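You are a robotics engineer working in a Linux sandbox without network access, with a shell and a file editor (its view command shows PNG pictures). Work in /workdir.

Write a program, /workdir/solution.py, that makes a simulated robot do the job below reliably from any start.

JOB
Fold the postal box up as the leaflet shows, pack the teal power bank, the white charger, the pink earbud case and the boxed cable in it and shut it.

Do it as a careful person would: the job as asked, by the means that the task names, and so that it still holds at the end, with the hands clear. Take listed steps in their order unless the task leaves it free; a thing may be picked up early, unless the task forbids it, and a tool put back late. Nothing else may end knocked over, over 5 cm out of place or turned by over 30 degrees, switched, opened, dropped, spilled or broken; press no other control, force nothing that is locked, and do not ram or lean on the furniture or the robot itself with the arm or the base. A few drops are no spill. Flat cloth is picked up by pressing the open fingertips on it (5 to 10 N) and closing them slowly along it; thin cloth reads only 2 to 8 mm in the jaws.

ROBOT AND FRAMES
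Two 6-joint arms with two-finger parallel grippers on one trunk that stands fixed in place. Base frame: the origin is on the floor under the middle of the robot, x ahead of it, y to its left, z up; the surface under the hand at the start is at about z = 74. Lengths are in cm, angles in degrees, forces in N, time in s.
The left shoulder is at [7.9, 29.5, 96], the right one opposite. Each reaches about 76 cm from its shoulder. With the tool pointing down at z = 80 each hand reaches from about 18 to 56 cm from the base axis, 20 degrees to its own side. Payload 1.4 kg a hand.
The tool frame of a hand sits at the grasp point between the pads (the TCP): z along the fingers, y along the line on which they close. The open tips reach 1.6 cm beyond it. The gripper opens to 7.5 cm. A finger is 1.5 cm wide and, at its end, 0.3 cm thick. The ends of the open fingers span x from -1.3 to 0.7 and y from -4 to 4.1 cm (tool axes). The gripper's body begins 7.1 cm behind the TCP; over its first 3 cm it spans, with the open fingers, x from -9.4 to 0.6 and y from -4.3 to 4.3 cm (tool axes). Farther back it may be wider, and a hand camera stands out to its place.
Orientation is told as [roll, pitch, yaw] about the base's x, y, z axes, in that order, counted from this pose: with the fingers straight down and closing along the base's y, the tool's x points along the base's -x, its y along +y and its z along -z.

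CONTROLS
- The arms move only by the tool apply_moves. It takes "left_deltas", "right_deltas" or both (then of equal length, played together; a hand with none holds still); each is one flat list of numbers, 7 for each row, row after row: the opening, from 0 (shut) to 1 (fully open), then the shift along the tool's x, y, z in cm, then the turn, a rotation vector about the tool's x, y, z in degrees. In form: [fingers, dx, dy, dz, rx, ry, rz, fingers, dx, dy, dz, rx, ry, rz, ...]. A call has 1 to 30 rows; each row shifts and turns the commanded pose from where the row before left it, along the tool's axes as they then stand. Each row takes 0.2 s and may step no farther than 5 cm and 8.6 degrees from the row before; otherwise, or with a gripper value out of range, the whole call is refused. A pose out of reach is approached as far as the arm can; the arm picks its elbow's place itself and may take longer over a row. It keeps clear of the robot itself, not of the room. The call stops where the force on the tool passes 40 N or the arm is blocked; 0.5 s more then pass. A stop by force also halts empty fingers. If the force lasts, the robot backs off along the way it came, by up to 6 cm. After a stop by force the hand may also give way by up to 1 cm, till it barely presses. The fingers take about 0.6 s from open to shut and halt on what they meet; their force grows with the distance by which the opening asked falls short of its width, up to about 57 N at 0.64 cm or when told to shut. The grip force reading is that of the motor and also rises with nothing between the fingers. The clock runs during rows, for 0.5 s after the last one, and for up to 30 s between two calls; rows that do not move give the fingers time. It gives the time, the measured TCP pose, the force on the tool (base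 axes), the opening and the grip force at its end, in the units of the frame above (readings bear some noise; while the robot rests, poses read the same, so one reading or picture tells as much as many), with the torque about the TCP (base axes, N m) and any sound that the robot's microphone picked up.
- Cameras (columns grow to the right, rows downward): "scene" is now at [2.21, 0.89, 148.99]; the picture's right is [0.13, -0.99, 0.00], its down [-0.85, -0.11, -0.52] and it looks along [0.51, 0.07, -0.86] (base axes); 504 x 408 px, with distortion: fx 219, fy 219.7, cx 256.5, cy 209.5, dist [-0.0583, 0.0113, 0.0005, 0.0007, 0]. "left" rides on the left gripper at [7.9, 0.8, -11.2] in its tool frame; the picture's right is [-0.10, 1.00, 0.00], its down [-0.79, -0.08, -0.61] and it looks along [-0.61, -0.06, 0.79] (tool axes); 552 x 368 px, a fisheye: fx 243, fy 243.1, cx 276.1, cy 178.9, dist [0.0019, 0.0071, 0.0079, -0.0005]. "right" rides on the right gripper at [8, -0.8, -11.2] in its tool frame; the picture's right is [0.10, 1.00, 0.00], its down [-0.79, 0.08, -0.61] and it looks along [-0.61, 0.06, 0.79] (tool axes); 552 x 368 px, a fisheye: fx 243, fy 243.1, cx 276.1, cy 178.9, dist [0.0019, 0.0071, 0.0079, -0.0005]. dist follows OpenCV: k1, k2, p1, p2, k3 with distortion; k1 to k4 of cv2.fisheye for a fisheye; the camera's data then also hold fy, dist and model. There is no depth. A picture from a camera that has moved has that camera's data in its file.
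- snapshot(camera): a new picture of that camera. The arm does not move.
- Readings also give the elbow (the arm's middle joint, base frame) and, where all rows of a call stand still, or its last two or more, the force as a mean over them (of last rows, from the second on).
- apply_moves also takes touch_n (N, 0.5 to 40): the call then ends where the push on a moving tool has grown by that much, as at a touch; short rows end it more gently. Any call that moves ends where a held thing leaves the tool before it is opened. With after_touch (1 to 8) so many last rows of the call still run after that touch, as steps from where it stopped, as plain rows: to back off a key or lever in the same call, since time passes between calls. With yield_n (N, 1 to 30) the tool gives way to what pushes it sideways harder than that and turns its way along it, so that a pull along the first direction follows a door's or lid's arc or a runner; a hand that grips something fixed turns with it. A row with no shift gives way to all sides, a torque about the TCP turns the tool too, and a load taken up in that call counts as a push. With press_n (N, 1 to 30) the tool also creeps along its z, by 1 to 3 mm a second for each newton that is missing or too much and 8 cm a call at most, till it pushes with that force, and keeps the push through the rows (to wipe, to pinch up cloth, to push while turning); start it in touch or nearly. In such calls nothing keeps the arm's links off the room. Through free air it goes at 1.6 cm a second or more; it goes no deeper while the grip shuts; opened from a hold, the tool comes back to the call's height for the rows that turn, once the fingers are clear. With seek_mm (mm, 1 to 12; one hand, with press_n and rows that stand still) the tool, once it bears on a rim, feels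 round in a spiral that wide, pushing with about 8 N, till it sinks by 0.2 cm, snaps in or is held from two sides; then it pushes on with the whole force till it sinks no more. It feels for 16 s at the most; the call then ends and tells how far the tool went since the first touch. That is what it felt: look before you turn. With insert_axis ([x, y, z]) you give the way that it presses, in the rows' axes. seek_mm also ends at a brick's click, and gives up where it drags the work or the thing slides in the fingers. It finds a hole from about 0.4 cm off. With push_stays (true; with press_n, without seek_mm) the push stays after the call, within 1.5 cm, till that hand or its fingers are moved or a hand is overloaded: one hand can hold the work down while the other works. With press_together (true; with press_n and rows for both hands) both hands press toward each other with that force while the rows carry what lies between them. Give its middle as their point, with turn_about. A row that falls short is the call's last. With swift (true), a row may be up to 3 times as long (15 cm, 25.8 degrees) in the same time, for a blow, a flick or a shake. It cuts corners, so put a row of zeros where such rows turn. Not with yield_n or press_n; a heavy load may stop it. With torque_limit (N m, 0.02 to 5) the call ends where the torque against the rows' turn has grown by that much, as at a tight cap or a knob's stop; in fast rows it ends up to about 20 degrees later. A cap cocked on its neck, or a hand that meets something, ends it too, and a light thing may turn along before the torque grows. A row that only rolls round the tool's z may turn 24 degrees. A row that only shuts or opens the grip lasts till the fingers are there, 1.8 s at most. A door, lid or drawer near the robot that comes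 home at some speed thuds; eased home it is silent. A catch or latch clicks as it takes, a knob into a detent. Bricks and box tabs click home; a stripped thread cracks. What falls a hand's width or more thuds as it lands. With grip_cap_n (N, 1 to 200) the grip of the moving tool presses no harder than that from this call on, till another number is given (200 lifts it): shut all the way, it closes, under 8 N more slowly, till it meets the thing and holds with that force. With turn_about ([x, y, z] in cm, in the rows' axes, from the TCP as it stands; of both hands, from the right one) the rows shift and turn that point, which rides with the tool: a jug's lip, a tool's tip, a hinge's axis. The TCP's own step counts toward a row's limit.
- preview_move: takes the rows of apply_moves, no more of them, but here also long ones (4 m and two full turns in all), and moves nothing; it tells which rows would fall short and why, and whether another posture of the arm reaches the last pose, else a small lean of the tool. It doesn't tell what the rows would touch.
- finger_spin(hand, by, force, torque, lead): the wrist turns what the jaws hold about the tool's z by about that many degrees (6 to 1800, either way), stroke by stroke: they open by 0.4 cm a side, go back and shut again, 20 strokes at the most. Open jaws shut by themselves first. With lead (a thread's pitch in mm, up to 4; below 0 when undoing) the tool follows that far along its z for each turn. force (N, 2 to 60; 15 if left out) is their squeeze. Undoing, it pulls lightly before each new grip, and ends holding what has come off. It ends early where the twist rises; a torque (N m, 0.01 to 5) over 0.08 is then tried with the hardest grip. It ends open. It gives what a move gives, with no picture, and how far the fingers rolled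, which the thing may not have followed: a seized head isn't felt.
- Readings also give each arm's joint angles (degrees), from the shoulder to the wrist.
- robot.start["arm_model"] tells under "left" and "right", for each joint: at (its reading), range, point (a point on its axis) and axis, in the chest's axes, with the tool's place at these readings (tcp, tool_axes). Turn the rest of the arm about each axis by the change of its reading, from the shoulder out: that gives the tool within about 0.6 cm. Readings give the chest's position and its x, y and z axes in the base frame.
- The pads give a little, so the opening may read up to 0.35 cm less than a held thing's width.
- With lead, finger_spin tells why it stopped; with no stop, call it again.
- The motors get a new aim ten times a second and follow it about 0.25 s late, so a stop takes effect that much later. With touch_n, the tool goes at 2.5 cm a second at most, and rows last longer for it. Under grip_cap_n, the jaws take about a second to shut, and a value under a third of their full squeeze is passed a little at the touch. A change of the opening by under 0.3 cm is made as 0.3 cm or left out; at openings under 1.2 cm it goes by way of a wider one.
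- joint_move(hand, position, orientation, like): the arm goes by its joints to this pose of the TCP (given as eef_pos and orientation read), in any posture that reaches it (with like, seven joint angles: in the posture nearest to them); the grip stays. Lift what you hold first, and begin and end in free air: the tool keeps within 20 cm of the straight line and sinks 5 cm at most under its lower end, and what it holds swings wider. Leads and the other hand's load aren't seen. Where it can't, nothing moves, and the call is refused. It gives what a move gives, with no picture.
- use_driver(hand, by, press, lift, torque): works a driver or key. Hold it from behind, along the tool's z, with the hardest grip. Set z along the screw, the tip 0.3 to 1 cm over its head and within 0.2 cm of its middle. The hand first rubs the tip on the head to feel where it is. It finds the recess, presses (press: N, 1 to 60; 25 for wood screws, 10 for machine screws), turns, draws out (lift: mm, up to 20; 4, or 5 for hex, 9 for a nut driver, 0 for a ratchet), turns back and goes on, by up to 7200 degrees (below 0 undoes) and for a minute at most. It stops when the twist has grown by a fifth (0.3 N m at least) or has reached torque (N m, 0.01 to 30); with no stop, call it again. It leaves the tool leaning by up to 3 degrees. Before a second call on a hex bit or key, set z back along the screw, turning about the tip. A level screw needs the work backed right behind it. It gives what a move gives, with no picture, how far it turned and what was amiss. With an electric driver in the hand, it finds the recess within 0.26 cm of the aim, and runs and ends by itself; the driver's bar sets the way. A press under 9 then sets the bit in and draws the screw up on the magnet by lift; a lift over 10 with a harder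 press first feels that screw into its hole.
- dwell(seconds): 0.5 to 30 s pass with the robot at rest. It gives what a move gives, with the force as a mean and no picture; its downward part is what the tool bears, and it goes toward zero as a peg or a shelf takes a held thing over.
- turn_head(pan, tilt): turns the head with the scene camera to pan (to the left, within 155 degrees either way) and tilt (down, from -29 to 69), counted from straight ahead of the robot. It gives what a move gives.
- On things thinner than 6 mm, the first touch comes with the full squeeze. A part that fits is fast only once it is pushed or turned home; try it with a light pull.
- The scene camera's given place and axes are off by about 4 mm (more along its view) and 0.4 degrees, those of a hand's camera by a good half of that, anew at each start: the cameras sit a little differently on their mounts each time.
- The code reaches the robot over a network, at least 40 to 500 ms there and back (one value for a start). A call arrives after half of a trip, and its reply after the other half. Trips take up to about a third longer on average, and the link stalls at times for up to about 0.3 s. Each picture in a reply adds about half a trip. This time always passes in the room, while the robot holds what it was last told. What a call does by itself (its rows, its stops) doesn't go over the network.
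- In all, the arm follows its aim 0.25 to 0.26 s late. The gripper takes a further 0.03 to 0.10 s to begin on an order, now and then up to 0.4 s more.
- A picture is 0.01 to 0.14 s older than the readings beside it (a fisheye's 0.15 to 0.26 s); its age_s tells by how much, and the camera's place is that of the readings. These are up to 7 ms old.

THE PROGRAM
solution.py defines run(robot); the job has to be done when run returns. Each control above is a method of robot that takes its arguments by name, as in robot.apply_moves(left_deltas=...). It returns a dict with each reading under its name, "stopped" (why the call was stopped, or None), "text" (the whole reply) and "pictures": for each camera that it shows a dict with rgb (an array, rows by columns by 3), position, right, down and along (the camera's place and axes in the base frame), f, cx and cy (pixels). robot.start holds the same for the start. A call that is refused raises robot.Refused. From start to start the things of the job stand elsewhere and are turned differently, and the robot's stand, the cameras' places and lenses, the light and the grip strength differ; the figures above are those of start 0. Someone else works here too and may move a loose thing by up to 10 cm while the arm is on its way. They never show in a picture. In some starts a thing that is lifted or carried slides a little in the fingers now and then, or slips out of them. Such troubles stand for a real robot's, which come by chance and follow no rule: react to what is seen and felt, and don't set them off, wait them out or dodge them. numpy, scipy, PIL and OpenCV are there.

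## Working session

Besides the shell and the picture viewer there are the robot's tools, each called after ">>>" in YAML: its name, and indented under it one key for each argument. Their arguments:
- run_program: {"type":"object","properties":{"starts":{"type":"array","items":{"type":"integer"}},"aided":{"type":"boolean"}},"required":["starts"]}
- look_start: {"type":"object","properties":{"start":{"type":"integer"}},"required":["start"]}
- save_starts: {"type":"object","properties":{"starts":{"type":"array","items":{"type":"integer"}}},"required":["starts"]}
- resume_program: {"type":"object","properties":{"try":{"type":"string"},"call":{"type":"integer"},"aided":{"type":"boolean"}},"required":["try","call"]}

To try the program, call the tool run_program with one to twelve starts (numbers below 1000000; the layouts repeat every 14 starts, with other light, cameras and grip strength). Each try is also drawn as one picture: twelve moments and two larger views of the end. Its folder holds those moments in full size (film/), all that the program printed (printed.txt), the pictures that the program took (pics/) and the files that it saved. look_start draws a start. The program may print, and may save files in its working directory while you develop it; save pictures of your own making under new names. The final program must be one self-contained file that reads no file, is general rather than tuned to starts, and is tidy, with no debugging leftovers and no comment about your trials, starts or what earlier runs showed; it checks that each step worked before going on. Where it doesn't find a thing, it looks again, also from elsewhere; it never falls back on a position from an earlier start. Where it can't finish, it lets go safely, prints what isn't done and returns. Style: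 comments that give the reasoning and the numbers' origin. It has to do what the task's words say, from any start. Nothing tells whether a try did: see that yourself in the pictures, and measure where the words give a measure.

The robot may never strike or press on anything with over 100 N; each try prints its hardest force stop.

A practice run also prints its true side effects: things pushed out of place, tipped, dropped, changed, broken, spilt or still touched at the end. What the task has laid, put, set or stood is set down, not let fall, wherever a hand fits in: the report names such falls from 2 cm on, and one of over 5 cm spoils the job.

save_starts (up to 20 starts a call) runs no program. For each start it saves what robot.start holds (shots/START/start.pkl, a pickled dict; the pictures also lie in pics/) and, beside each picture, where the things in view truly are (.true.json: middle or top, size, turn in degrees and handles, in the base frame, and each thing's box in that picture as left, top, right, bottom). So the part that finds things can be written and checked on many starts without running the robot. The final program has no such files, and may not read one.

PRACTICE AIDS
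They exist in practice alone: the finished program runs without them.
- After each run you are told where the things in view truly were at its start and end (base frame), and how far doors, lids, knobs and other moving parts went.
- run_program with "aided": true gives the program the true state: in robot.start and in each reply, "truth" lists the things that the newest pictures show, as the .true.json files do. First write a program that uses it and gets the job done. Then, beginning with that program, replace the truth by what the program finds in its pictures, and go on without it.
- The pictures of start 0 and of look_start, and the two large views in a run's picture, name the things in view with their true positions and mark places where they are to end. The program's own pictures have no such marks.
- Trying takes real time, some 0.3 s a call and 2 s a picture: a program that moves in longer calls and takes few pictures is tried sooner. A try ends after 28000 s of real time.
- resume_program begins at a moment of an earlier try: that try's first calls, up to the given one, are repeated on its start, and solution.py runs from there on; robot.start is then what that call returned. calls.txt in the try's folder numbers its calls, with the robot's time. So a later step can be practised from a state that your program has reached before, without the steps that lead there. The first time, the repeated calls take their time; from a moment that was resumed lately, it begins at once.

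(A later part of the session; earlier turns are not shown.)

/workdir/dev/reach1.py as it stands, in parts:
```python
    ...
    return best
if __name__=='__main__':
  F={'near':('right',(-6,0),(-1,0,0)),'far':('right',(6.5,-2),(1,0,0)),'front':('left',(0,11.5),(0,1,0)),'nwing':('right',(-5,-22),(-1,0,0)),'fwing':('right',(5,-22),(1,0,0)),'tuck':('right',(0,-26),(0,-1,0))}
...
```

```bash
cd /workdir; ls; ls dev runs | head -80; cat dev/lib2.py
```

```text
dev
pics
runs
shots
solution.py
start0
tmp
dev:
cam.py
crop.py
dims.py
kin.py
lay.py
lib0.py
lib1.py
lib2.py
reach1.py

runs:
002_start0
003_start0
004_start0
005_start0
006_start0
007_start0
008_start0
009_start0
010_start0
011_start0
012_start0
013_start0
014_start0
015_start0
016_start0
017_start0
018_start0
019_start0
020_start0
021_start0
022_start0
023_start0
024_start0
025_start0
026_start0
027_start0
028_start0
029_start0
030_start0
031_start0
031_start4
031_start9
import numpy as np
from scipy.spatial.transform import Rotation as Rot
R0=np.diag([-1.,1.,-1.])
def rpy2R(o): return Rot.from_euler('xyz',o,degrees=True).as_matrix()@R0
def R2rpy(R): return Rot.from_matrix(R@R0).as_euler('xyz',degrees=True)
LO=np.array([-148,-88,14,-88,2,-118.]); HI=np.array([173,118,175,88,178,118.])
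def ik(side,p,R):
    """joint angles as read, and the reach left (cm)"""
    sg=1 if side=='right' else -1
    z=R[:,2]; W=np.asarray(p,float)-16.63*z-4.4*R[:,0]-np.array([6,-30*sg,96])
    a=np.arctan2(W[1],W[0]); r=np.array([np.cos(a),np.sin(a),0]); t=np.array([-r[1],r[0],0])
    pit=np.arctan2(z@r,z[2])%(2*np.pi); lat=np.arcsin(np.clip(z@t,-1,1))
    x=W@r-2-7.38*np.sin(pit); h=W[2]-7.38*np.cos(pit)
    D=np.hypot(x,h); l1,l2=26.4,25.22
    el=np.arccos(np.clip((D*D-l1*l1-l2*l2)/(2*l1*l2),-1,1))
    q2=np.arctan2(x,h)-np.arctan2(l2*np.sin(el),l1+l2*np.cos(el))
    q3=np.degrees(el)+13.75; q2=np.degrees(q2); q4=np.degrees(pit)-q2-q3
    n=np.cos(pit)*r-np.sin(pit)*np.array([0,0,1.])
    q6=np.degrees(np.arctan2(n@R[:,1],n@R[:,0]))
    return np.array([sg*np.degrees(a),q2,q3,q4,90-sg*np.degrees(lat),-sg*q6]), l1+l2-D
def margin(side,p,R):
    q,left=ik(side,p,R)
    return min(np.min(q-LO),np.min(HI-q)) if left>0 else left*5
import cv2, pickle, time
np.set_printoptions(suppress=True,linewidth=200)
SIDES=('left','right')
def rot(axis,deg):
    a=np.asarray(axis,float); return Rot.from_rotvec(a/np.linalg.norm(a)*np.radians(deg)).as_matrix()
TIP=np.array([0,0,1.6])
class Bot:
    def __init__(s,robot):
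        s.r=robot; s.rd=robot.start; s.cmd={}; s.g={}
        for h in SIDES:
            s.sync(h); s.g[h]=float(np.clip(s.rd[h+'_gripper_width']/7.5,0,1))
        s.truth={}; s.heads=set(); s.note(s.rd)
    def note(s,rd):
        s.rd={**s.rd,**rd}
        for t in rd.get('truth',[]) if not isinstance(rd.get('truth'),dict) else rd['truth']['things']: s.truth[t['name'].replace('postal box ','')]=t
    def read(s,h): return np.array(s.rd[h+'_eef_pos'],float), rpy2R(s.rd[h+'_orientation'])
    def sync(s,h): s.cmd[h]=s.read(h)
    def box(s):
        b=s.truth['postal box']; s.O=np.array([b['centre'][0],b['centre'][1],74.]); s.B=rot([0,0,1],b['yaw']-180)
    def W(s,tip,R,off=TIP):
        R=s.B@R
        return s.O+s.B@np.asarray(tip,float)-R@off, R
    def tip(s,h,off=TIP):
        p,R=s.read(h); return s.B.T@(p+R@off-s.O)
    def move(s,step=3.,ang=7.,tag='',still=0,**kw):
        paths={h:kw.pop(h) for h in SIDES if h in kw}
        paths={h:(w if isinstance(w,list) else [w]) for h,w in paths.items()}
        rows={h:[] for h in paths}; poses={h:[] for h in paths}
        for k in range(max(len(w) for w in paths.values())):
            n=1; seg={}
            for h,w in paths.items():
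                wp=w[min(k,len(w)-1)]; p,R=s.cmd[h]
                if len(wp)>2: s.g[h]=wp[2]
                rv=Rot.from_matrix(R.T@wp[1]).as_rotvec(); d=wp[0]-p; seg[h]=(d,rv)
                n=max(n,int(np.ceil(max(np.linalg.norm(d)/step,np.degrees(np.linalg.norm(rv))/ang)-1e-6)))
            for h,(d,rv) in seg.items():
                dR=Rot.from_rotvec(rv/n).as_matrix()
                for i in range(n):
                    p,R=s.cmd[h]; rows[h].append([s.g[h],*(R.T@d/n),*np.degrees(rv/n)])
                    s.cmd[h]=(p+d/n,R@dR); poses[h].append(s.cmd[h])
        for h in paths:
            m=min(margin(h,*q) for q in poses[h])
            if m<1: print('!! reach',tag,h,round(m,1))
            rows[h]+=[[s.g[h],0,0,0,0,0,0]]*still
        N=len(next(iter(rows.values())))
        for i in range(0,N,30):
            rd=s.r.apply_moves(**{h+'_deltas':[float(v) for r in rows[h][i:i+30] for v in r] for h in rows},**kw)
            s.note(rd)
            head=rd['text'].split('clock:')[0].strip()
            short=[l for l in rd['text'].split('\n') if 'out of reach' in l]
            if short: print('   TEXT',tag,short[0][:6],short[0].split('can:')[-1][:120])
            if rd['stopped'] or short:
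                for h in paths: s.sync(h)
                break
        if tag or (rd['stopped'] and 'as much as was asked' not in rd['stopped']): s.log(tag,paths)
        return rd
    def log(s,tag,hs=SIDES):
        rd=s.rd; out=f"{tag} t={rd['clock']}"
        for h in hs:
            p,R=s.cmd[h]
            out+=f" | {h[0]} cmd {(s.B.T@(p+R@TIP-s.O)).round(2)} tip {s.tip(h).round(2)} F {rd[h+'_ft_force']} w {rd[h+'_gripper_width']}"
        extra=[l for l in rd['text'].split('\n') if 'sound' in l or 'hear' in l or 'short' in l]
        print(out,(rd['stopped'] or '').replace('the force on the tool changed by as much as was asked','touch').split('; the commanded pose now')[0],*extra)
    def angles(s,tag='',cam=None):
        if cam: s.note(s.r.snapshot(camera=cam))
        b=s.truth['postal box']
        print('   ',tag,'box',b['centre'],b['yaw'],'tilt',b['tilt'],{n.replace('right','R').replace('left','L'):t['now'] for n,t in s.truth.items() if 'now' in t and abs(t['now'])>0.4})
Z=np.array([0,0,1.])
def sind(a): return np.sin(np.radians(a))
def cosd(a): return np.cos(np.radians(a))
def hand(n,s,phi,psi=0):
    y=s*np.array(n,float); z=-Z; R=np.c_[np.cross(y,z),y,z]
    return rot(np.cross(n,Z),phi)@rot(n,psi)@R
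def now(b,names): return [b.truth[k]['now'] if k in b.truth else None for k in names]
def hide(b):
    b.r.turn_head(pan=150,tilt=-20)
def seat(b,h,H,n,s,d,w0,lean,psi=0,P=20):
    t=np.cross(n,Z); mid=H-n*d+n*w0/2
    def share():
        rd=b.rd; return 0.5-((b.B.T@rd[h+'_ft_torque']@t)+0.016*(b.B.T@rd[h+'_ft_force']@n)*0)/max(rd[h+'_ft_force'][2],5)/max(rd[h+'_gripper_width'],1)*100
    def at(z,lean): return b.W(mid+Z*z,hand(n,s,lean,psi))
    b.move(**{h:[(*at(5,lean),w0/7.5),at(1.4,lean)]},grip_cap_n=200)
    b.move(**{h:at(-1.5,lean)},step=0.2,touch_n=4)
    z=b.tip(h)[2]-0.8
    b.move(**{h:at(z,lean)},step=0.3)
    step=1.6; last=0; hist=''
    for k in range(14):
        sh=share(); F=b.rd[h+'_ft_force'][2]; hist+=f'({lean:.1f} {sh:.2f} {F:.0f})'
        ok=0.35<sh<0.75
        if ok and abs(F-P)<5: break
        z-=np.clip((P-F)/22,-.5,.5)
        if not ok:
            sg=1 if sh<0.55 else -1
            if last and sg!=last or 0.12<sh<0.88: step=max(step/2,0.2)
            last=sg; lean+=sg*step
        b.move(**{h:at(z,lean)},step=0.3)
    b.hist=f'{k}{hist[-26:]}'
    return mid+Z*z,lean
def drag(b,h,at,dxy,dyaw=0):
    R=hand([0,1,0],1,0); a=np.array([*at,0.])
    b.move(**{h:[(*b.W(a+Z*6,R),0),b.W(a+Z*1.4,R)]})
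    b.move(**{h:b.W(a-Z,R)},step=0.2,touch_n=4); z=b.tip(h)[2]
    b.move(**{h:b.W(a+Z*(z-0.6),R)},step=0.3)
    p,R=b.cmd[h]; b.move(**{h:(p+[*dxy,0],R)},step=1,still=2)
    p,R=b.cmd[h]; b.move(**{h:(p+Z*7,R)},tag='dragged')
def trial(b,h,names,H,n,s,L,d,lean,d1,mode,rate,top=24,psi=0,P=24,cap=9):
    n=np.array(n,float); H=np.array([*H,0.])
    def fin(w): return np.array([0,-s*w/2,1.6])
    mid,lean=seat(b,h,H,n,s,d,min(7.5,L+d+0.9),lean,psi,P)
    def rd(k): return b.rd[h+'_'+k]
    def say(t): return f"[{t} a{sum(now(b,names)):.1f} w{rd('gripper_width'):.2f} g{rd('grip_force'):.0f} F{rd('ft_force')[2]:.0f}]"
    w=L+d1
    b.move(**{h:(*b.cmd[h],w/7.5)},still=2); out=say('pos')
    if mode=='cap': b.move(**{h:(*b.cmd[h],0.)},grip_cap_n=cap,still=3); out+=say('cap'); w=rd('gripper_width')
    a=mid-n*w/2+Z*(w/2*sind(-lean)); path=[]; sl=0.016*(1 if lean>-3 else -1)
    def pose(ph): return b.W(a+Z*ph*min(sl,0),hand(n,s,lean+ph,psi),fin(w))
    for ph in np.arange(rate,top+.1,rate):
        if mode=='step': w-=0.31*rate/8
        path.append((*pose(ph),0. if mode=='cap' else w/7.5))
    b.move(**{h:path},ang=8.5); out+=say('top'); ok=sum(now(b,names))>15
    if ok: b.move(**{h:pose(12)},ang=4)
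    b.move(**{h:[(*b.W(a+Z*1.5,hand(n,s,lean+12,psi),fin(w)),1),b.W(a+Z*6,hand(n,s,lean+12,psi),fin(w))]})
    print(names[0],b.hist,out,now(b,names))
    return lean,ok
```

View /workdir/start0/pics/000_scene.png

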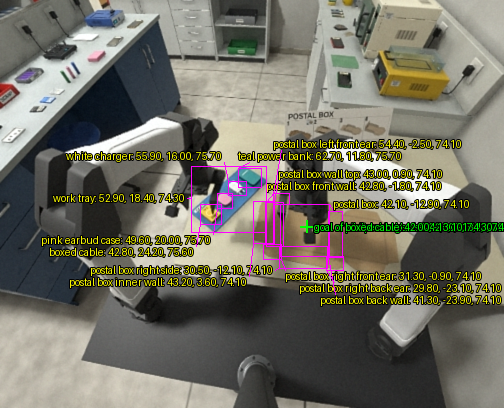

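```bash
cd /workdir; ls pics tmp | head -80; ls shots/0 shots/0/pics; cat shots/0/pics/000_scene.true.json | head -150
```

```text
pics:

tmp:
all0.png
all1.png
l1.png
l2.png
o.png
s0_left.png
s0_right.png
s0_scene.png
shots/0:
pics
start.pkl

shots/0/pics:
000_left.json
000_left.png
000_left.true.json
000_right.json
000_right.png
000_right.true.json
000_scene.json
000_scene.png
000_scene.true.json
{"time_s": 0.0, "things": [{"name": "postal box", "centre": [42.1, -12.9, 74.1], "size": [18.3, 17.3, 0.3], "yaw": 176.0, "tilt": 0, "foot_top_z": [74.0, 74.3], "box": [280, 204, 329, 256]}, {"name": "teal power bank", "centre": [62.7, 11.8, 75.7], "size": [5.6, 9.2, 2.0], "yaw": 148.0, "tilt": 0, "foot_top_z": [74.7, 76.7], "box": [238, 168, 261, 187]}, {"name": "postal box inside", "top": [42.0, -13.1, 74.3], "size": [15.6, 13.6], "yaw": 176.0}, {"name": "white charger", "centre": [55.9, 16.0, 75.7], "size": [3.6, 7.4, 2.0], "yaw": 148.0, "tilt": 0, "foot_top_z": [74.7, 76.7], "box": [228, 181, 246, 195]}, {"name": "pink earbud case", "centre": [49.6, 20.0, 75.7], "size": [4.4, 5.6, 2.1], "yaw": 148.0, "tilt": 0, "foot_top_z": [74.7, 76.8], "box": [217, 193, 232, 208]}, {"name": "boxed cable", "centre": [42.8, 24.2, 75.6], "size": [4.8, 7.0, 1.8], "yaw": 148.0, "tilt": 0, "foot_top_z": [74.7, 76.5], "box": [200, 204, 221, 224]}, {"name": "postal box right side", "centre": [30.5, -12.1, 74.1], "moves": "turns", "axis": [0.07, 1.0, 0.0], "pivot": [32.9, -12.2, 74.1], "now": 0.0, "shut_open": [90.0, 0.0], "box": [279, 246, 327, 268]}, {"name": "postal box right front ear", "centre": [31.3, -0.9, 74.1], "handles": [[31.9, 1.4, 74.1]], "moves": "turns", "axis": [1.0, -0.07, 0.0], "pivot": [31.1, -3.8, 74.1], "now": -0.0, "shut_open": [90.0, 0.0], "box": [263, 244, 281, 259]}, {"name":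 "postal box front wall", "centre": [42.8, -1.8, 74.1], "moves": "turns", "axis": [1.0, -0.07, 0.0], "pivot": [42.7, -4.3, 74.1], "now": -0.0, "shut_open": [90.0, 0.0], "box": [266, 202, 283, 246]}, {"name": "postal box wall top", "centre": [43.0, 0.9, 74.1], "moves": "turns", "axis": [1.0, -0.07, 0.0], "pivot": [43.0, 0.5, 74.1], "now": -0.0, "shut_open": [90.0, 0.0], "box": [265, 202, 274, 243]}, {"name": "postal box inner wall", "centre": [43.2, 3.6, 74.1], "handles": [[43.3, 5.1, 74.1]], "moves": "turns", "axis": [1.0, -0.07, 0.0], "pivot": [43.1, 1.2, 74.1], "now": 0.0, "shut_open": [90.0, 0.0], "box": [253, 201, 273, 243]}, {"name": "postal box right back ear", "centre": [29.8, -23.1, 74.1], "handles": [[30.0, -25.1, 74.1]], "moves": "turns", "axis": [-1.0, 0.07, 0.0], "pivot": [29.9, -20.4, 74.1], "now": 0.0, "shut_open": [90.0, 0.0], "box": [326, 256, 343, 270]}, {"name": "postal box back wall", "centre": [41.3, -23.9, 74.1], "moves": "turns", "axis": [-1.0, 0.07, 0.0], "pivot": [41.4, -21.5, 74.1], "now": -0.0, "shut_open": [90.0, 0.0], "box": [328, 211, 342, 257]}, {"name": "work tray", "centre": [52.9, 18.4, 74.3], "size": [32.0, 14.0, 0.7], "yaw": 148.0, "tilt": 0, "foot_top_z": [74.0, 74.7], "box": [191, 166, 266, 232]}, {"name": "postal box left side", "centre": [53.6, -13.7, 74.1], "moves": "turns", "axis": [-0.07, -1.0, 0.0], "pivot": [51.2, -13.6, 74.1], "now": 0.0, "shut_open": [90.0, 0.0]}, {"name": "postal box left front ear", "centre": [54.4, -2.5, 74.1], "handles": [[53.6, -0.2, 74.1]], "moves": "turns", "axis": [1.0, -0.07, 0.0], "pivot": [54.2, -5.4, 74.1], "now": -0.0, "shut_open": [90.0, 0.0], "box": [273, 193, 289, 204]}]}
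```

View /workdir/tmp/l1.png

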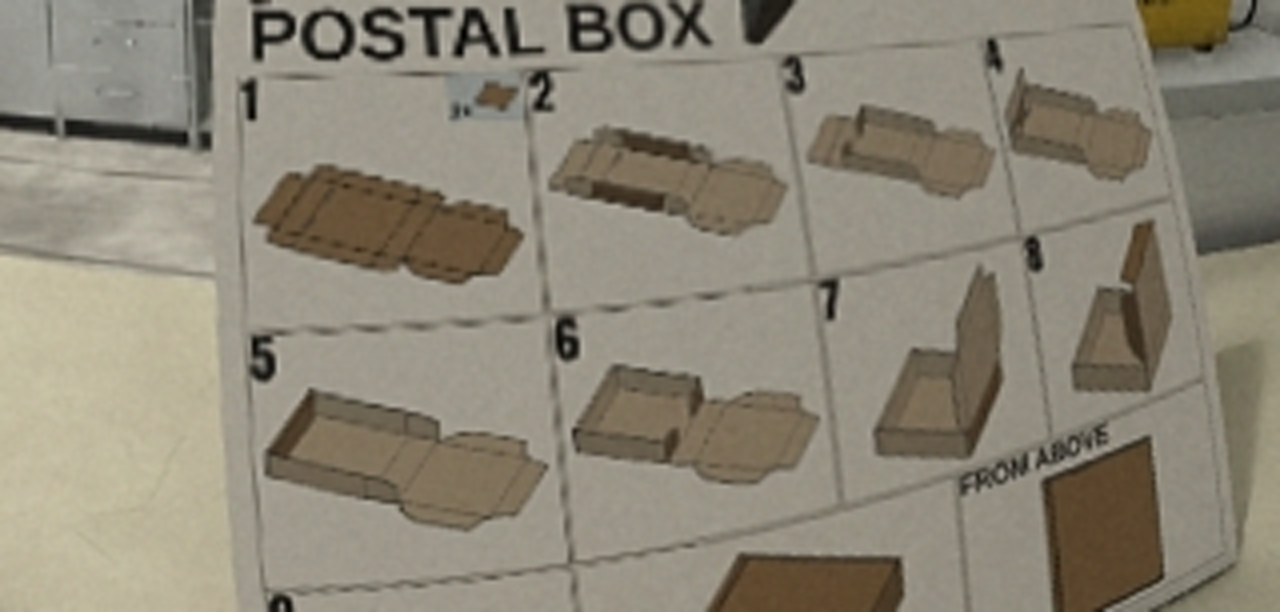

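View /workdir/tmp/o.png

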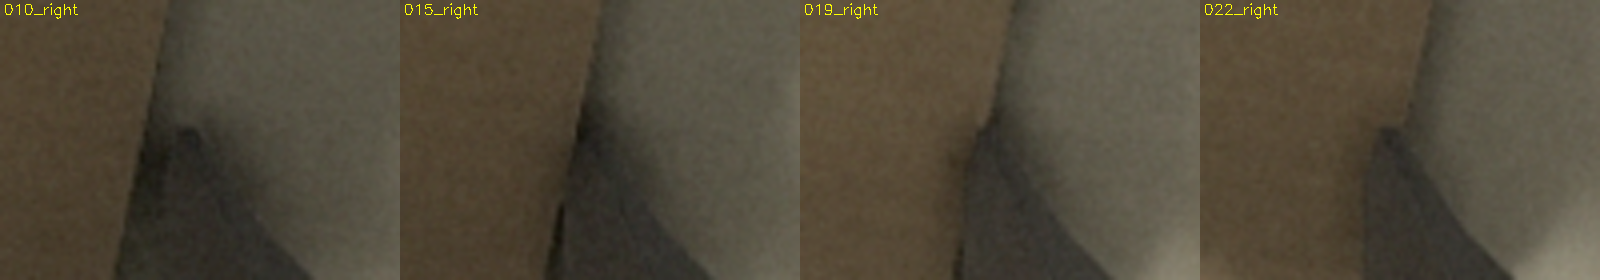

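View /workdir/runs/025_start0/film.png

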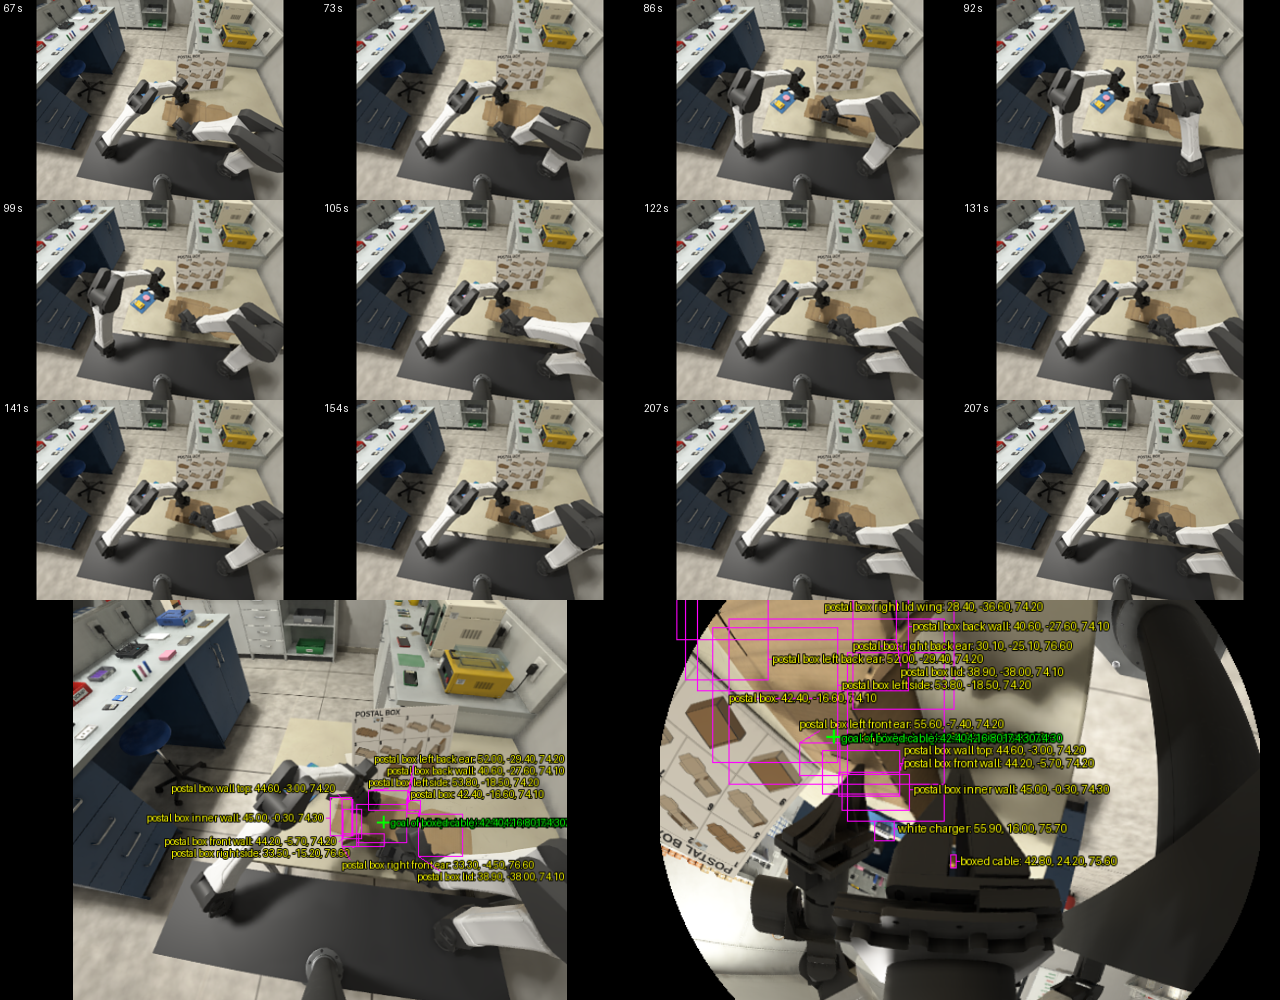

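```bash
cd /workdir; ls runs/005_start0; for r in runs/0{02,03,04,05,06,07,08,09,10,11,12,13,14,15,16,17,18,19,20}_start0; do echo "== $r $(wc -l < $r/calls.txt)"; grep -v '^ *$' $r/printed.txt | cut -c1-170 | tail -4; done
```

```text
calls.txt
film
film.png
pics
printed.txt
solution.py
== runs/002_start0 12
right cmd [ 45. -12. 100.] [  0. -30.  -0.] got [44.84, -12.07, 99.84] [0.0, -29.6, 0.4] F [-0.9, -0.2, -1.0] q [27.4, 18.4, 0.0, 80.7, 54.1, 102.9, 23.9] None t 10.5 []
right cmd [ 56. -12. 104.] [  0. -45.  -0.] got [55.87, -12.07, 103.84] [0.1, -44.4, -0.2] F [-2.1, -2.1, -1.0] q [23.4, 31.0, 0.0, 59.8, 47.3, 106.2, 17.4] None t 12.1 [
right cmd [ 61. -12. 108.] [  0. -50.  -0.] got [60.85, -12.0, 106.94] [-0.5, -48.3, 0.3] F [1.3, 1.2, -0.1] q [21.8, 49.1, 0.0, 23.3, 61.5, 106.3, 14.7] None t 13.7 []
right hand would fall short: row 1 (row 1: the arm can't take that pose from this posture; short by 28.0 cm and 0.0 degrees; no clear posture reaches the last pose from h
== runs/003_start0 24
right cmd [ 40. -36.  86.] [ 0. 15.  0.] got [38.43, -36.66, 85.39] [0.6, 16.0, -0.3] F [-1.4, 0.3, 1.0] q [-9.5, 42.9, 0.0, 79.6, 73.4, 91.9, -8.8] None t 20.8 []
right cmd [47. -4. 84.] [ 0. 10.  0.] got [44.21, -9.65, 83.61] [0.3, 11.9, 0.5] F [1.5, 1.5, -1.0] q [23.8, 67.7, 0.0, 35.4, 87.7, 85.1, 22.9] None t 23.7 []
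right cmd [ 47. -36.  84.] [ 0. 10.  0.] got [44.1, -41.45, 83.33] [0.6, 11.6, -0.2] F [-2.1, -0.7, 0.6] q [-14.3, 56.1, 0.0, 58.5, 76.8, 92.2, -13.8] None t 26.7 []
right cmd [36. -2. 80.] [ 0. 10.  0.] got [33.2, -7.63, 79.94] [0.4, 11.7, 0.5] F [-0.4, -1.0, 0.2] q [32.6, 44.6, 0.0, 87.9, 57.2, 83.5, 31.6] None t 29.9 []
== runs/004_start0 14
right cmd [ 36. -14.  90.] [0. 0. 0.] got [35.93, -14.06, 90.18] [0.1, 0.1, -0.2] F [0.3, 0.1, 0.2] q [24.9, 25.3, 0.0, 91.5, 63.3, 89.9, 25.1] None t 6.2 []
right cmd [ 36. -16.  90.] [  0.   0. -90.] got [35.98, -15.98, 89.95] [-0.3, -0.1, -89.4] F [0.7, 0.4, 0.2] q [17.8, 12.4, 0.0, 109.3, 58.6, 90.0, 107.2] None t 11.3 []
right cmd [ 36. -16.  90.] [  0.   0. -90.] got [35.96, -15.97, 90.03] [-0.1, -0.1, -89.7] F [-0.7, 0.0, -0.3] q [17.8, 12.1, 0.0, 109.5, 58.5, 90.0, 107.5] None t 12.9 [
right cmd [ 36. -18.  90.] [ 0.  0. 90.] got [35.92, -18.0, 89.95] [0.2, 0.0, 89.6] F [0.8, 0.2, 1.1] q [28.6, 17.8, 0.0, 102.5, 60.0, 89.9, -60.9] None t 20.5 []
== runs/005_start0 20
     box [42.1, -13.0, 74.1] 176.0 tilt 0 {}
    pushed box [42.1, -13.0, 74.1] 176.0 tilt 0 {}
off t=24.9 | r cmd [-16.  -3.   4.] tip [-15.87  -2.83   3.82] F [1.0, 0.6, -0.5] w 0.0 
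    off box [42.1, -13.0, 74.1] 176.0 tilt 0 {}
== runs/006_start0 42
arc20 t=47.6 | r cmd [-13.    -3.     1.81] tip [-13.1   -2.78   1.73] F [0.5, 1.4, -1.0] w 0.0 
     box [42.1, -12.9, 74.2] 176.0 tilt 0 {}
    pushed box [42.1, -12.9, 74.2] 176.0 tilt 0 {}
    off box [42.1, -12.9, 74.2] 176.0 tilt 0 {}
== runs/007_start0 33
arc 20 [-12.81  -2.92   1.4 ] [-0.8, 0.0, -0.7] 0.0
arc 30 [-12.45  -2.99   2.09] [-0.3, 0.3, -1.0] 0.0
    pushed box [42.2, -13.0, 74.1] 176.0 tilt 0 {}
    off box [42.2, -13.0, 74.1] 176.0 tilt 0 {}
== runs/008_start0 22
arc 20 [-15.75  -3.05   2.69] [-0.9, -0.4, -0.7] 0.0
arc 30 [-15.74  -3.05   2.69] [0.0, 0.0, -1.4] 0.0
    pushed box [42.1, -13.0, 74.1] 176.0 tilt 0 {}
    off box [42.1, -13.0, 74.1] 176.0 tilt 0 {}
== runs/009_start0 24
arc 20 [-12.17  -2.84   1.5 ] [0.7, 0.9, -1.0] 0.1
arc 30 [-11.93  -2.83   2.26] [0.8, 0.9, -0.9] 0.1
    pushed box [42.7, -13.1, 74.1] 176.0 tilt 0 {}
    off box [42.7, -13.1, 74.1] 176.0 tilt 0 {}
== runs/010_start0 21
arc 20 [-12.22  -2.81   1.51] [-0.2, 0.5, -0.8] [-2.0, 5.9, 14.7] 0.8 [42.2, -13.1, 74.1]
arc 30 [-12.02  -2.82   2.35] [0.0, 0.5, -1.0] [-2.0, 5.8, 14.5] 0.8 [42.2, -13.1, 74.1]
    pushed box [42.2, -13.1, 74.1] 176.0 tilt 0 {'R side': 0.8}
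    off box [42.2, -13.1, 74.1] 176.0 tilt 0 {'R side': 0.8}
== runs/011_start0 59
    off box [46.4, -13.6, 74.2] -177.0 tilt 0 {}
LEAN 8 3.2 -0.04 [-13.57  -3.11   0.09] [-3.3, -0.5, 2.7]
    u-13.21 z0.11 F-2,0 a-0.0 | u-13.00 z0.18 F-1,-1 a-0.0 | u-12.87 z0.47 F1,-0 a0.0 | u-12.60 z0.63 F-0,-1 a0.0 | u-12.53 z0.92 F-0,-0 a0.0 | u-12.56 z1.26 F1,-2 a0.0
    off box [47.2, -13.4, 74.2] -177.0 tilt 0 {}
== runs/012_start0 60
    off box [43.5, -15.3, 74.1] 178.0 tilt 0 {}
LEAN 8 3.2 -0.03 [-13.09  -3.53   0.16] [-7.7, -0.6, 3.3] [-1.3, 8.6, 25.4]
    u-12.99 z0.21 F-6,-1 a0.1 | u-12.95 z0.28 F-4,-1 a0.8 | u-12.93 z0.53 F-4,-2 a3.9 | u-12.83 z0.76 F-5,-3 a6.2 | u-10.83 z1.02 F0,-1 a0.3 | u-10.60 z1.28 F0,-2 a0.3
    off box [44.1, -15.9, 74.1] -180.0 tilt 0 {}
== runs/013_start0 7
  File "solution.py", line 104, in run
    w=b.rd['right_gripper_width']; A=np.array([0,-w/2,1.6])
      ~~~~^^^^^^^^^^^^^^^^^^^^^^^
KeyError: 'right_gripper_width'
== runs/014_start0 19
open A [-11.21   0.4    1.26] B [-16.11   0.89   6.79] F [-2.8, 4.4, 14.4] T [0.22, -0.25, 0.13] w 7.4 0.1 a -0.0 [41.7, -13.0, 74.1]
     box [41.7, -13.0, 74.1] 176.0 tilt 0 {'R front ear': 0.5}
up A [-9.83 -0.16  1.48] B [-15.13   0.17   6.7 ] F [-0.4, 1.9, 4.9] T [0.05, -0.01, -0.02] w 7.45 0.1 a 0.0 [42.9, -13.6, 74.2]
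wait A [-9.69 -0.21  1.46] B [-15.03   0.11   6.65] F [-0.8, 1.3, 3.5] T [0.05, 0.0, 0.0] w 7.45 0.1 a -0.0 [42.9, -13.7, 74.1]
== runs/015_start0 20
     box [40.6, -12.9, 74.1] 177.0 tilt 0 {'R side': 5.8}
open A [-7.37  0.1   1.96] B [-13.66   0.15   6.06] F [2.2, 0.2, -0.4] Ty 0.02 w 7.51 0.1 a 5.8 [41.4, -13.4]
     box [41.4, -13.4, 74.1] 176.0 tilt 0 {'R side': 5.8}
wait A [-7.36  0.09  1.97] B [-13.65   0.14   6.07] F [0.9, 0.9, 0.8] Ty 0.0 w 7.51 0.0 a 5.8 [41.4, -13.4]
== runs/016_start0 62
top175 [-5.  -5.1  0.4] F [0.2, 0.7, 0.4] a 8.1 [42.1, -14.2]
     box [42.1, -14.2, 74.1] 178.0 tilt 0 {'R side': 8.1}
  back [-11.2  -5.1   2.5] F [-0.9, -0.4, 1.2] a 8.1 [42.1, -14.2]
  wait [-11.2  -5.1   2.5] F [-0.6, 0.6, 0.0] a 8.1 [42.1, -14.2]
== runs/017_start0 67
top175 [-5.5 -5.1  0.4] F [-0.6, 0.4, 1.3] w 0.0 0.1 a 25.5 [41.5, -14.9]
     box [41.5, -14.9, 74.1] 179.0 tilt 0 {'R side': 25.5, 'L side': 1.3, 'L back ear': 0.8}
  back [-13.8  -4.9   5.2] F [0.5, 0.7, 0.5] w 0.0 0.0 a 25.4 [41.5, -14.9]
  wait 25.4
== runs/018_start0 77
     box [43.9, -15.1, 74.1] -176.0 tilt 0 {'R side': 22.1, 'L side': 1.1, 'L back ear': 0.8}
  rest 22.1 22.1
  rest 22.1
  rest 22.1
== runs/019_start0 62
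     box [42.0, -15.4, 74.1] 179.0 tilt 0 {'R side': 18.2, 'L back ear': 0.8}
  rest 18.2 18.2
  rest 18.3
  rest 18.3
== runs/020_start0 65
  rest 24.7 24.7
top180 [-5.3 -5.4  0.6] F [-1.1, 0.3, 0.0] a 24.7 [41.5, -15.4]
  rest 24.7 24.7
  rest 24.7
```

```bash
cd /workdir; cat dev/cam.py; cat dev/dims.py | head -40; for r in runs/*; do n=$(ls $r/pics 2>/dev/null | grep -c 'png'); echo -n "$(basename $r):$n "; done; echo; ls runs/003_start0/pics runs/004_start0/pics | grep png | tr '\n' ' '
```

```text
import numpy as np, cv2, json
def load(f):
    d=json.load(open(f[:-4]+'.json')); d['rgb']=cv2.imread(f)[:,:,::-1].copy()
    for k in ['position','right','down','along','dist']: d[k]=np.array(d[k],float)
    return d
def project(c,P):
    P=np.asarray(P,float); q=(P-c['position'])@np.array([c['right'],c['down'],c['along']]).T
    k=c['dist']
    if c['model']=='fisheye':
        r=np.hypot(q[...,0],q[...,1]); th=np.arctan2(r,q[...,2]); t2=th*th
        td=th*(1+t2*(k[0]+t2*(k[1]+t2*(k[2]+t2*k[3]))))
        s=td/np.maximum(r,1e-9); x=q[...,0]*s; y=q[...,1]*s
    else:
        x=q[...,0]/q[...,2]; y=q[...,1]/q[...,2]; r2=x*x+y*y
        g=1+r2*(k[0]+r2*(k[1]+r2*k[4]))
        x,y=x*g+2*k[2]*x*y+k[3]*(r2+2*x*x), y*g+k[2]*(r2+2*y*y)+2*k[3]*x*y
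    return np.stack([c['f']*x+c['cx'],c['fy']*y+c['cy']],-1)
def ortho(c,org,ex,ey,xr,yr,s):
    xs=np.arange(xr[0],xr[1],1/s); ys=np.arange(yr[0],yr[1],1/s)
    X,Y=np.meshgrid(xs,ys)
    P=np.array(org)+X[...,None]*np.array(ex)+Y[...,None]*np.array(ey)
    uv=project(c,P).astype(np.float32)
    return cv2.remap(c['rgb'],uv[...,0],uv[...,1],cv2.INTER_CUBIC)
import json, numpy as np, pickle, collections
acc=collections.defaultdict(list)
for i in range(14):
    seen={}
    for c in ['scene','left','right']:
        for t in json.load(open(f'shots/{i}/pics/000_{c}.true.json'))['things']:
            seen[t['name']]=t
    b=seen['postal box']; a=np.radians(b['yaw']-180)
    l=seen.get('postal box left side'); r=seen.get('postal box right side')
    M=np.array([[np.cos(a),np.sin(a)],[-np.sin(a),np.cos(a)]])
    for n,t in seen.items():
        if n.startswith('postal box'):
            for k in ['centre','pivot','top']:
                if k in t: acc[n,k].append(M@(np.array(t[k][:2])-b['centre'][:2]))
            if 'handles' in t: acc[n,'h'].append(M@(np.array(t['handles'][0][:2])-b['centre'][:2]))
        elif 'leaflet' in n: print(i,t)
for k,v in sorted(acc.items()): print(k,len(v),np.mean(v,0).round(2),np.std(v,0).round(2))
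d=pickle.load(open('shots/0/start.pkl','rb'))
for i in [0,1,5]:
    d=pickle.load(open(f'shots/{i}/start.pkl','rb'))
    for s in ['left','right']:
        m=d['arm_model'][s]; P=np.array(m['point']); 
        print(i,s,[round(float(np.linalg.norm(P[j+1]-P[j])),2) for j in range(6)],np.linalg.norm(P[6]-m['tcp']).round(2), d['pictures']['right']['f'], d['pictures']['scene']['f'])
002_start0:8 003_start0:14 004_start0:9 005_start0:7 006_start0:12 007_start0:9 008_start0:9 009_start0:9 010_start0:7 011_start0:4 012_start0:4 013_start0:5 014_start0:7 015_start0:7 016_start0:4 017_start0:3 018_start0:3 019_start0:3 020_start0:1 021_start0:1 022_start0:1 023_start0:1 024_start0:1 025_start0:1 026_start0:3 027_start0:7 028_start0:11 029_start0:7 030_start0:8 031_start0:11 031_start4:13 031_start9:11 
000_left.png 000_right.png 000_scene.png 003_right.png 006_right.png 008_right.png 010_right.png 013_right.png 016_right.png 019_right.png 021_right.png 024_right.png 026_right.png 029_right.png 000_left.png 000_right.png 000_scene.png 003_left.png 007_left.png 008_right.png 011_left.png 014_left.png 017_left.png 
```

View /workdir/tmp/all0.png

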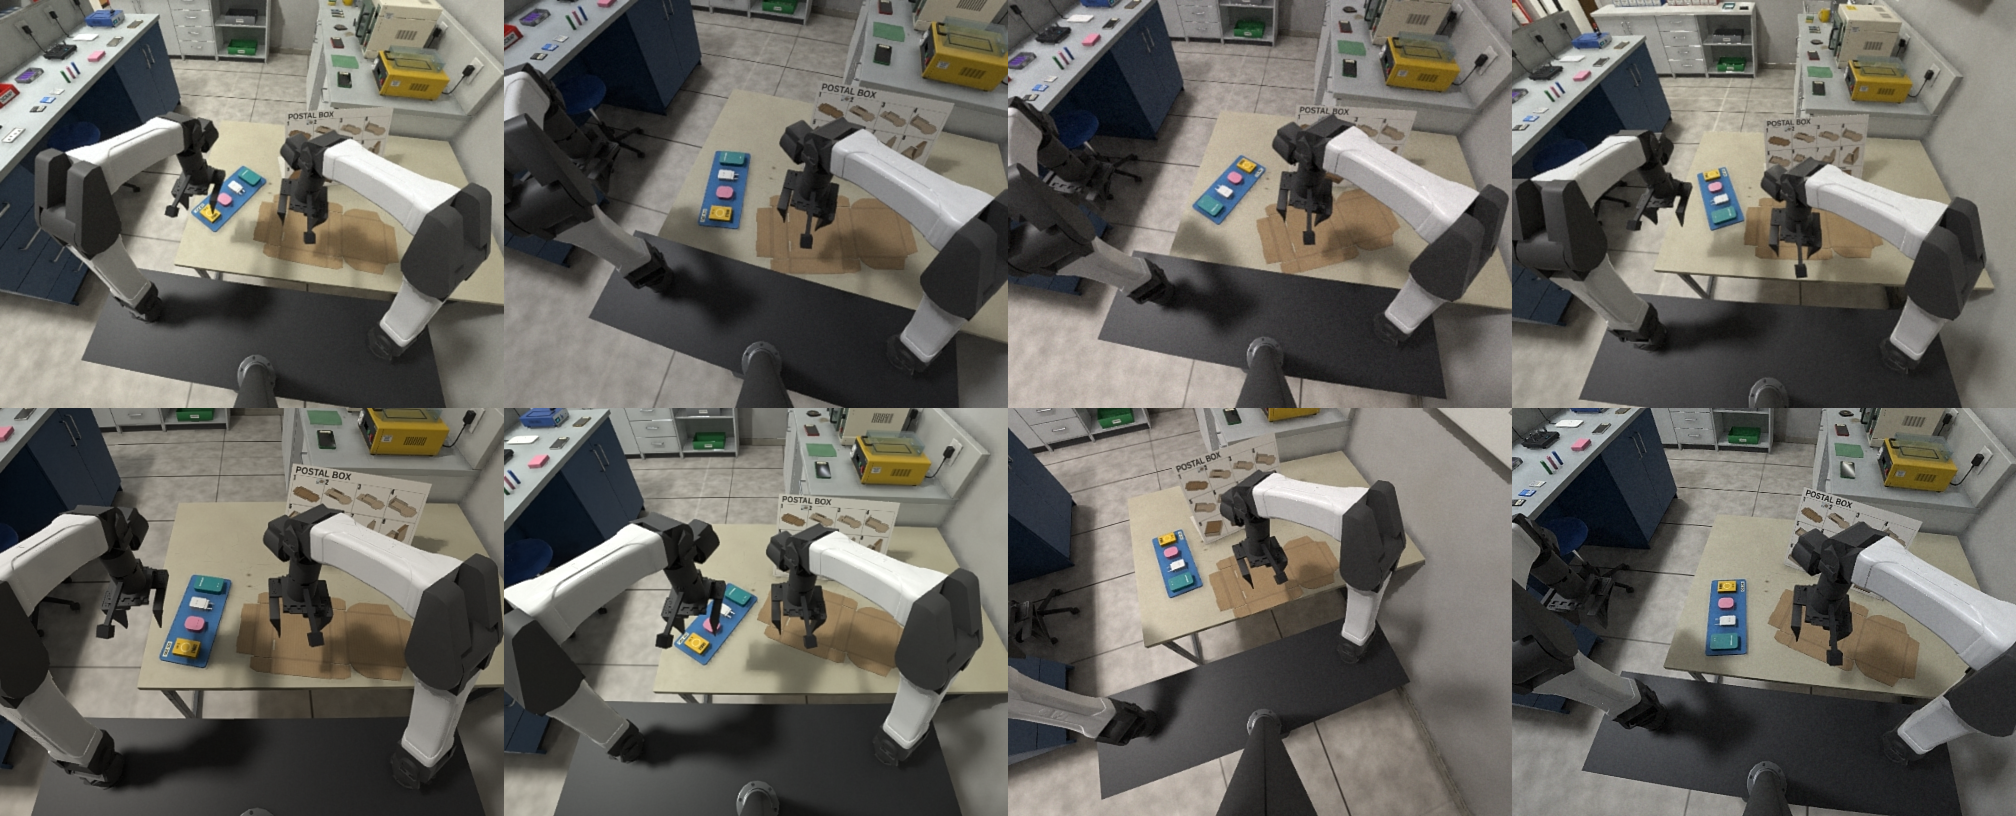

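```bash
cd /workdir; cat > dev/sheet.py <<'E'
import sys, cv2, numpy as np
def sheet(fs,out,cols=3,sc=1.0):
    ims=[]
    for f in fs:
        im=cv2.imread(f) if isinstance(f,str) else f
        im=cv2.resize(im,None,fx=sc,fy=sc,interpolation=cv2.INTER_AREA if sc<1 else cv2.INTER_CUBIC)
        if isinstance(f,str): cv2.putText(im,f.split('/')[-1][:-4],(4,14),0,0.5,(0,255,255),1)
        ims.append(im)
    h=max(i.shape[0] for i in ims); w=max(i.shape[1] for i in ims); rows=-(-len(ims)//cols)
    S=np.zeros((rows*h,min(cols,len(ims))*w,3),np.uint8)
    for k,i in enumerate(ims): S[k//cols*h:k//cols*h+i.shape[0],k%cols*w:k%cols*w+i.shape[1]]=i
    cv2.imwrite(out,S)
if __name__=='__main__':
    sheet(sys.argv[3:],'/workdir/tmp/o.png',int(sys.argv[1]),float(sys.argv[2]))
E
python dev/sheet.py 3 0.9 runs/003_start0/pics/0{03,06,08,10,13,16}_right.png runs/004_start0/pics/0{03,07,11}_left.png
```

```text
(no output)
```

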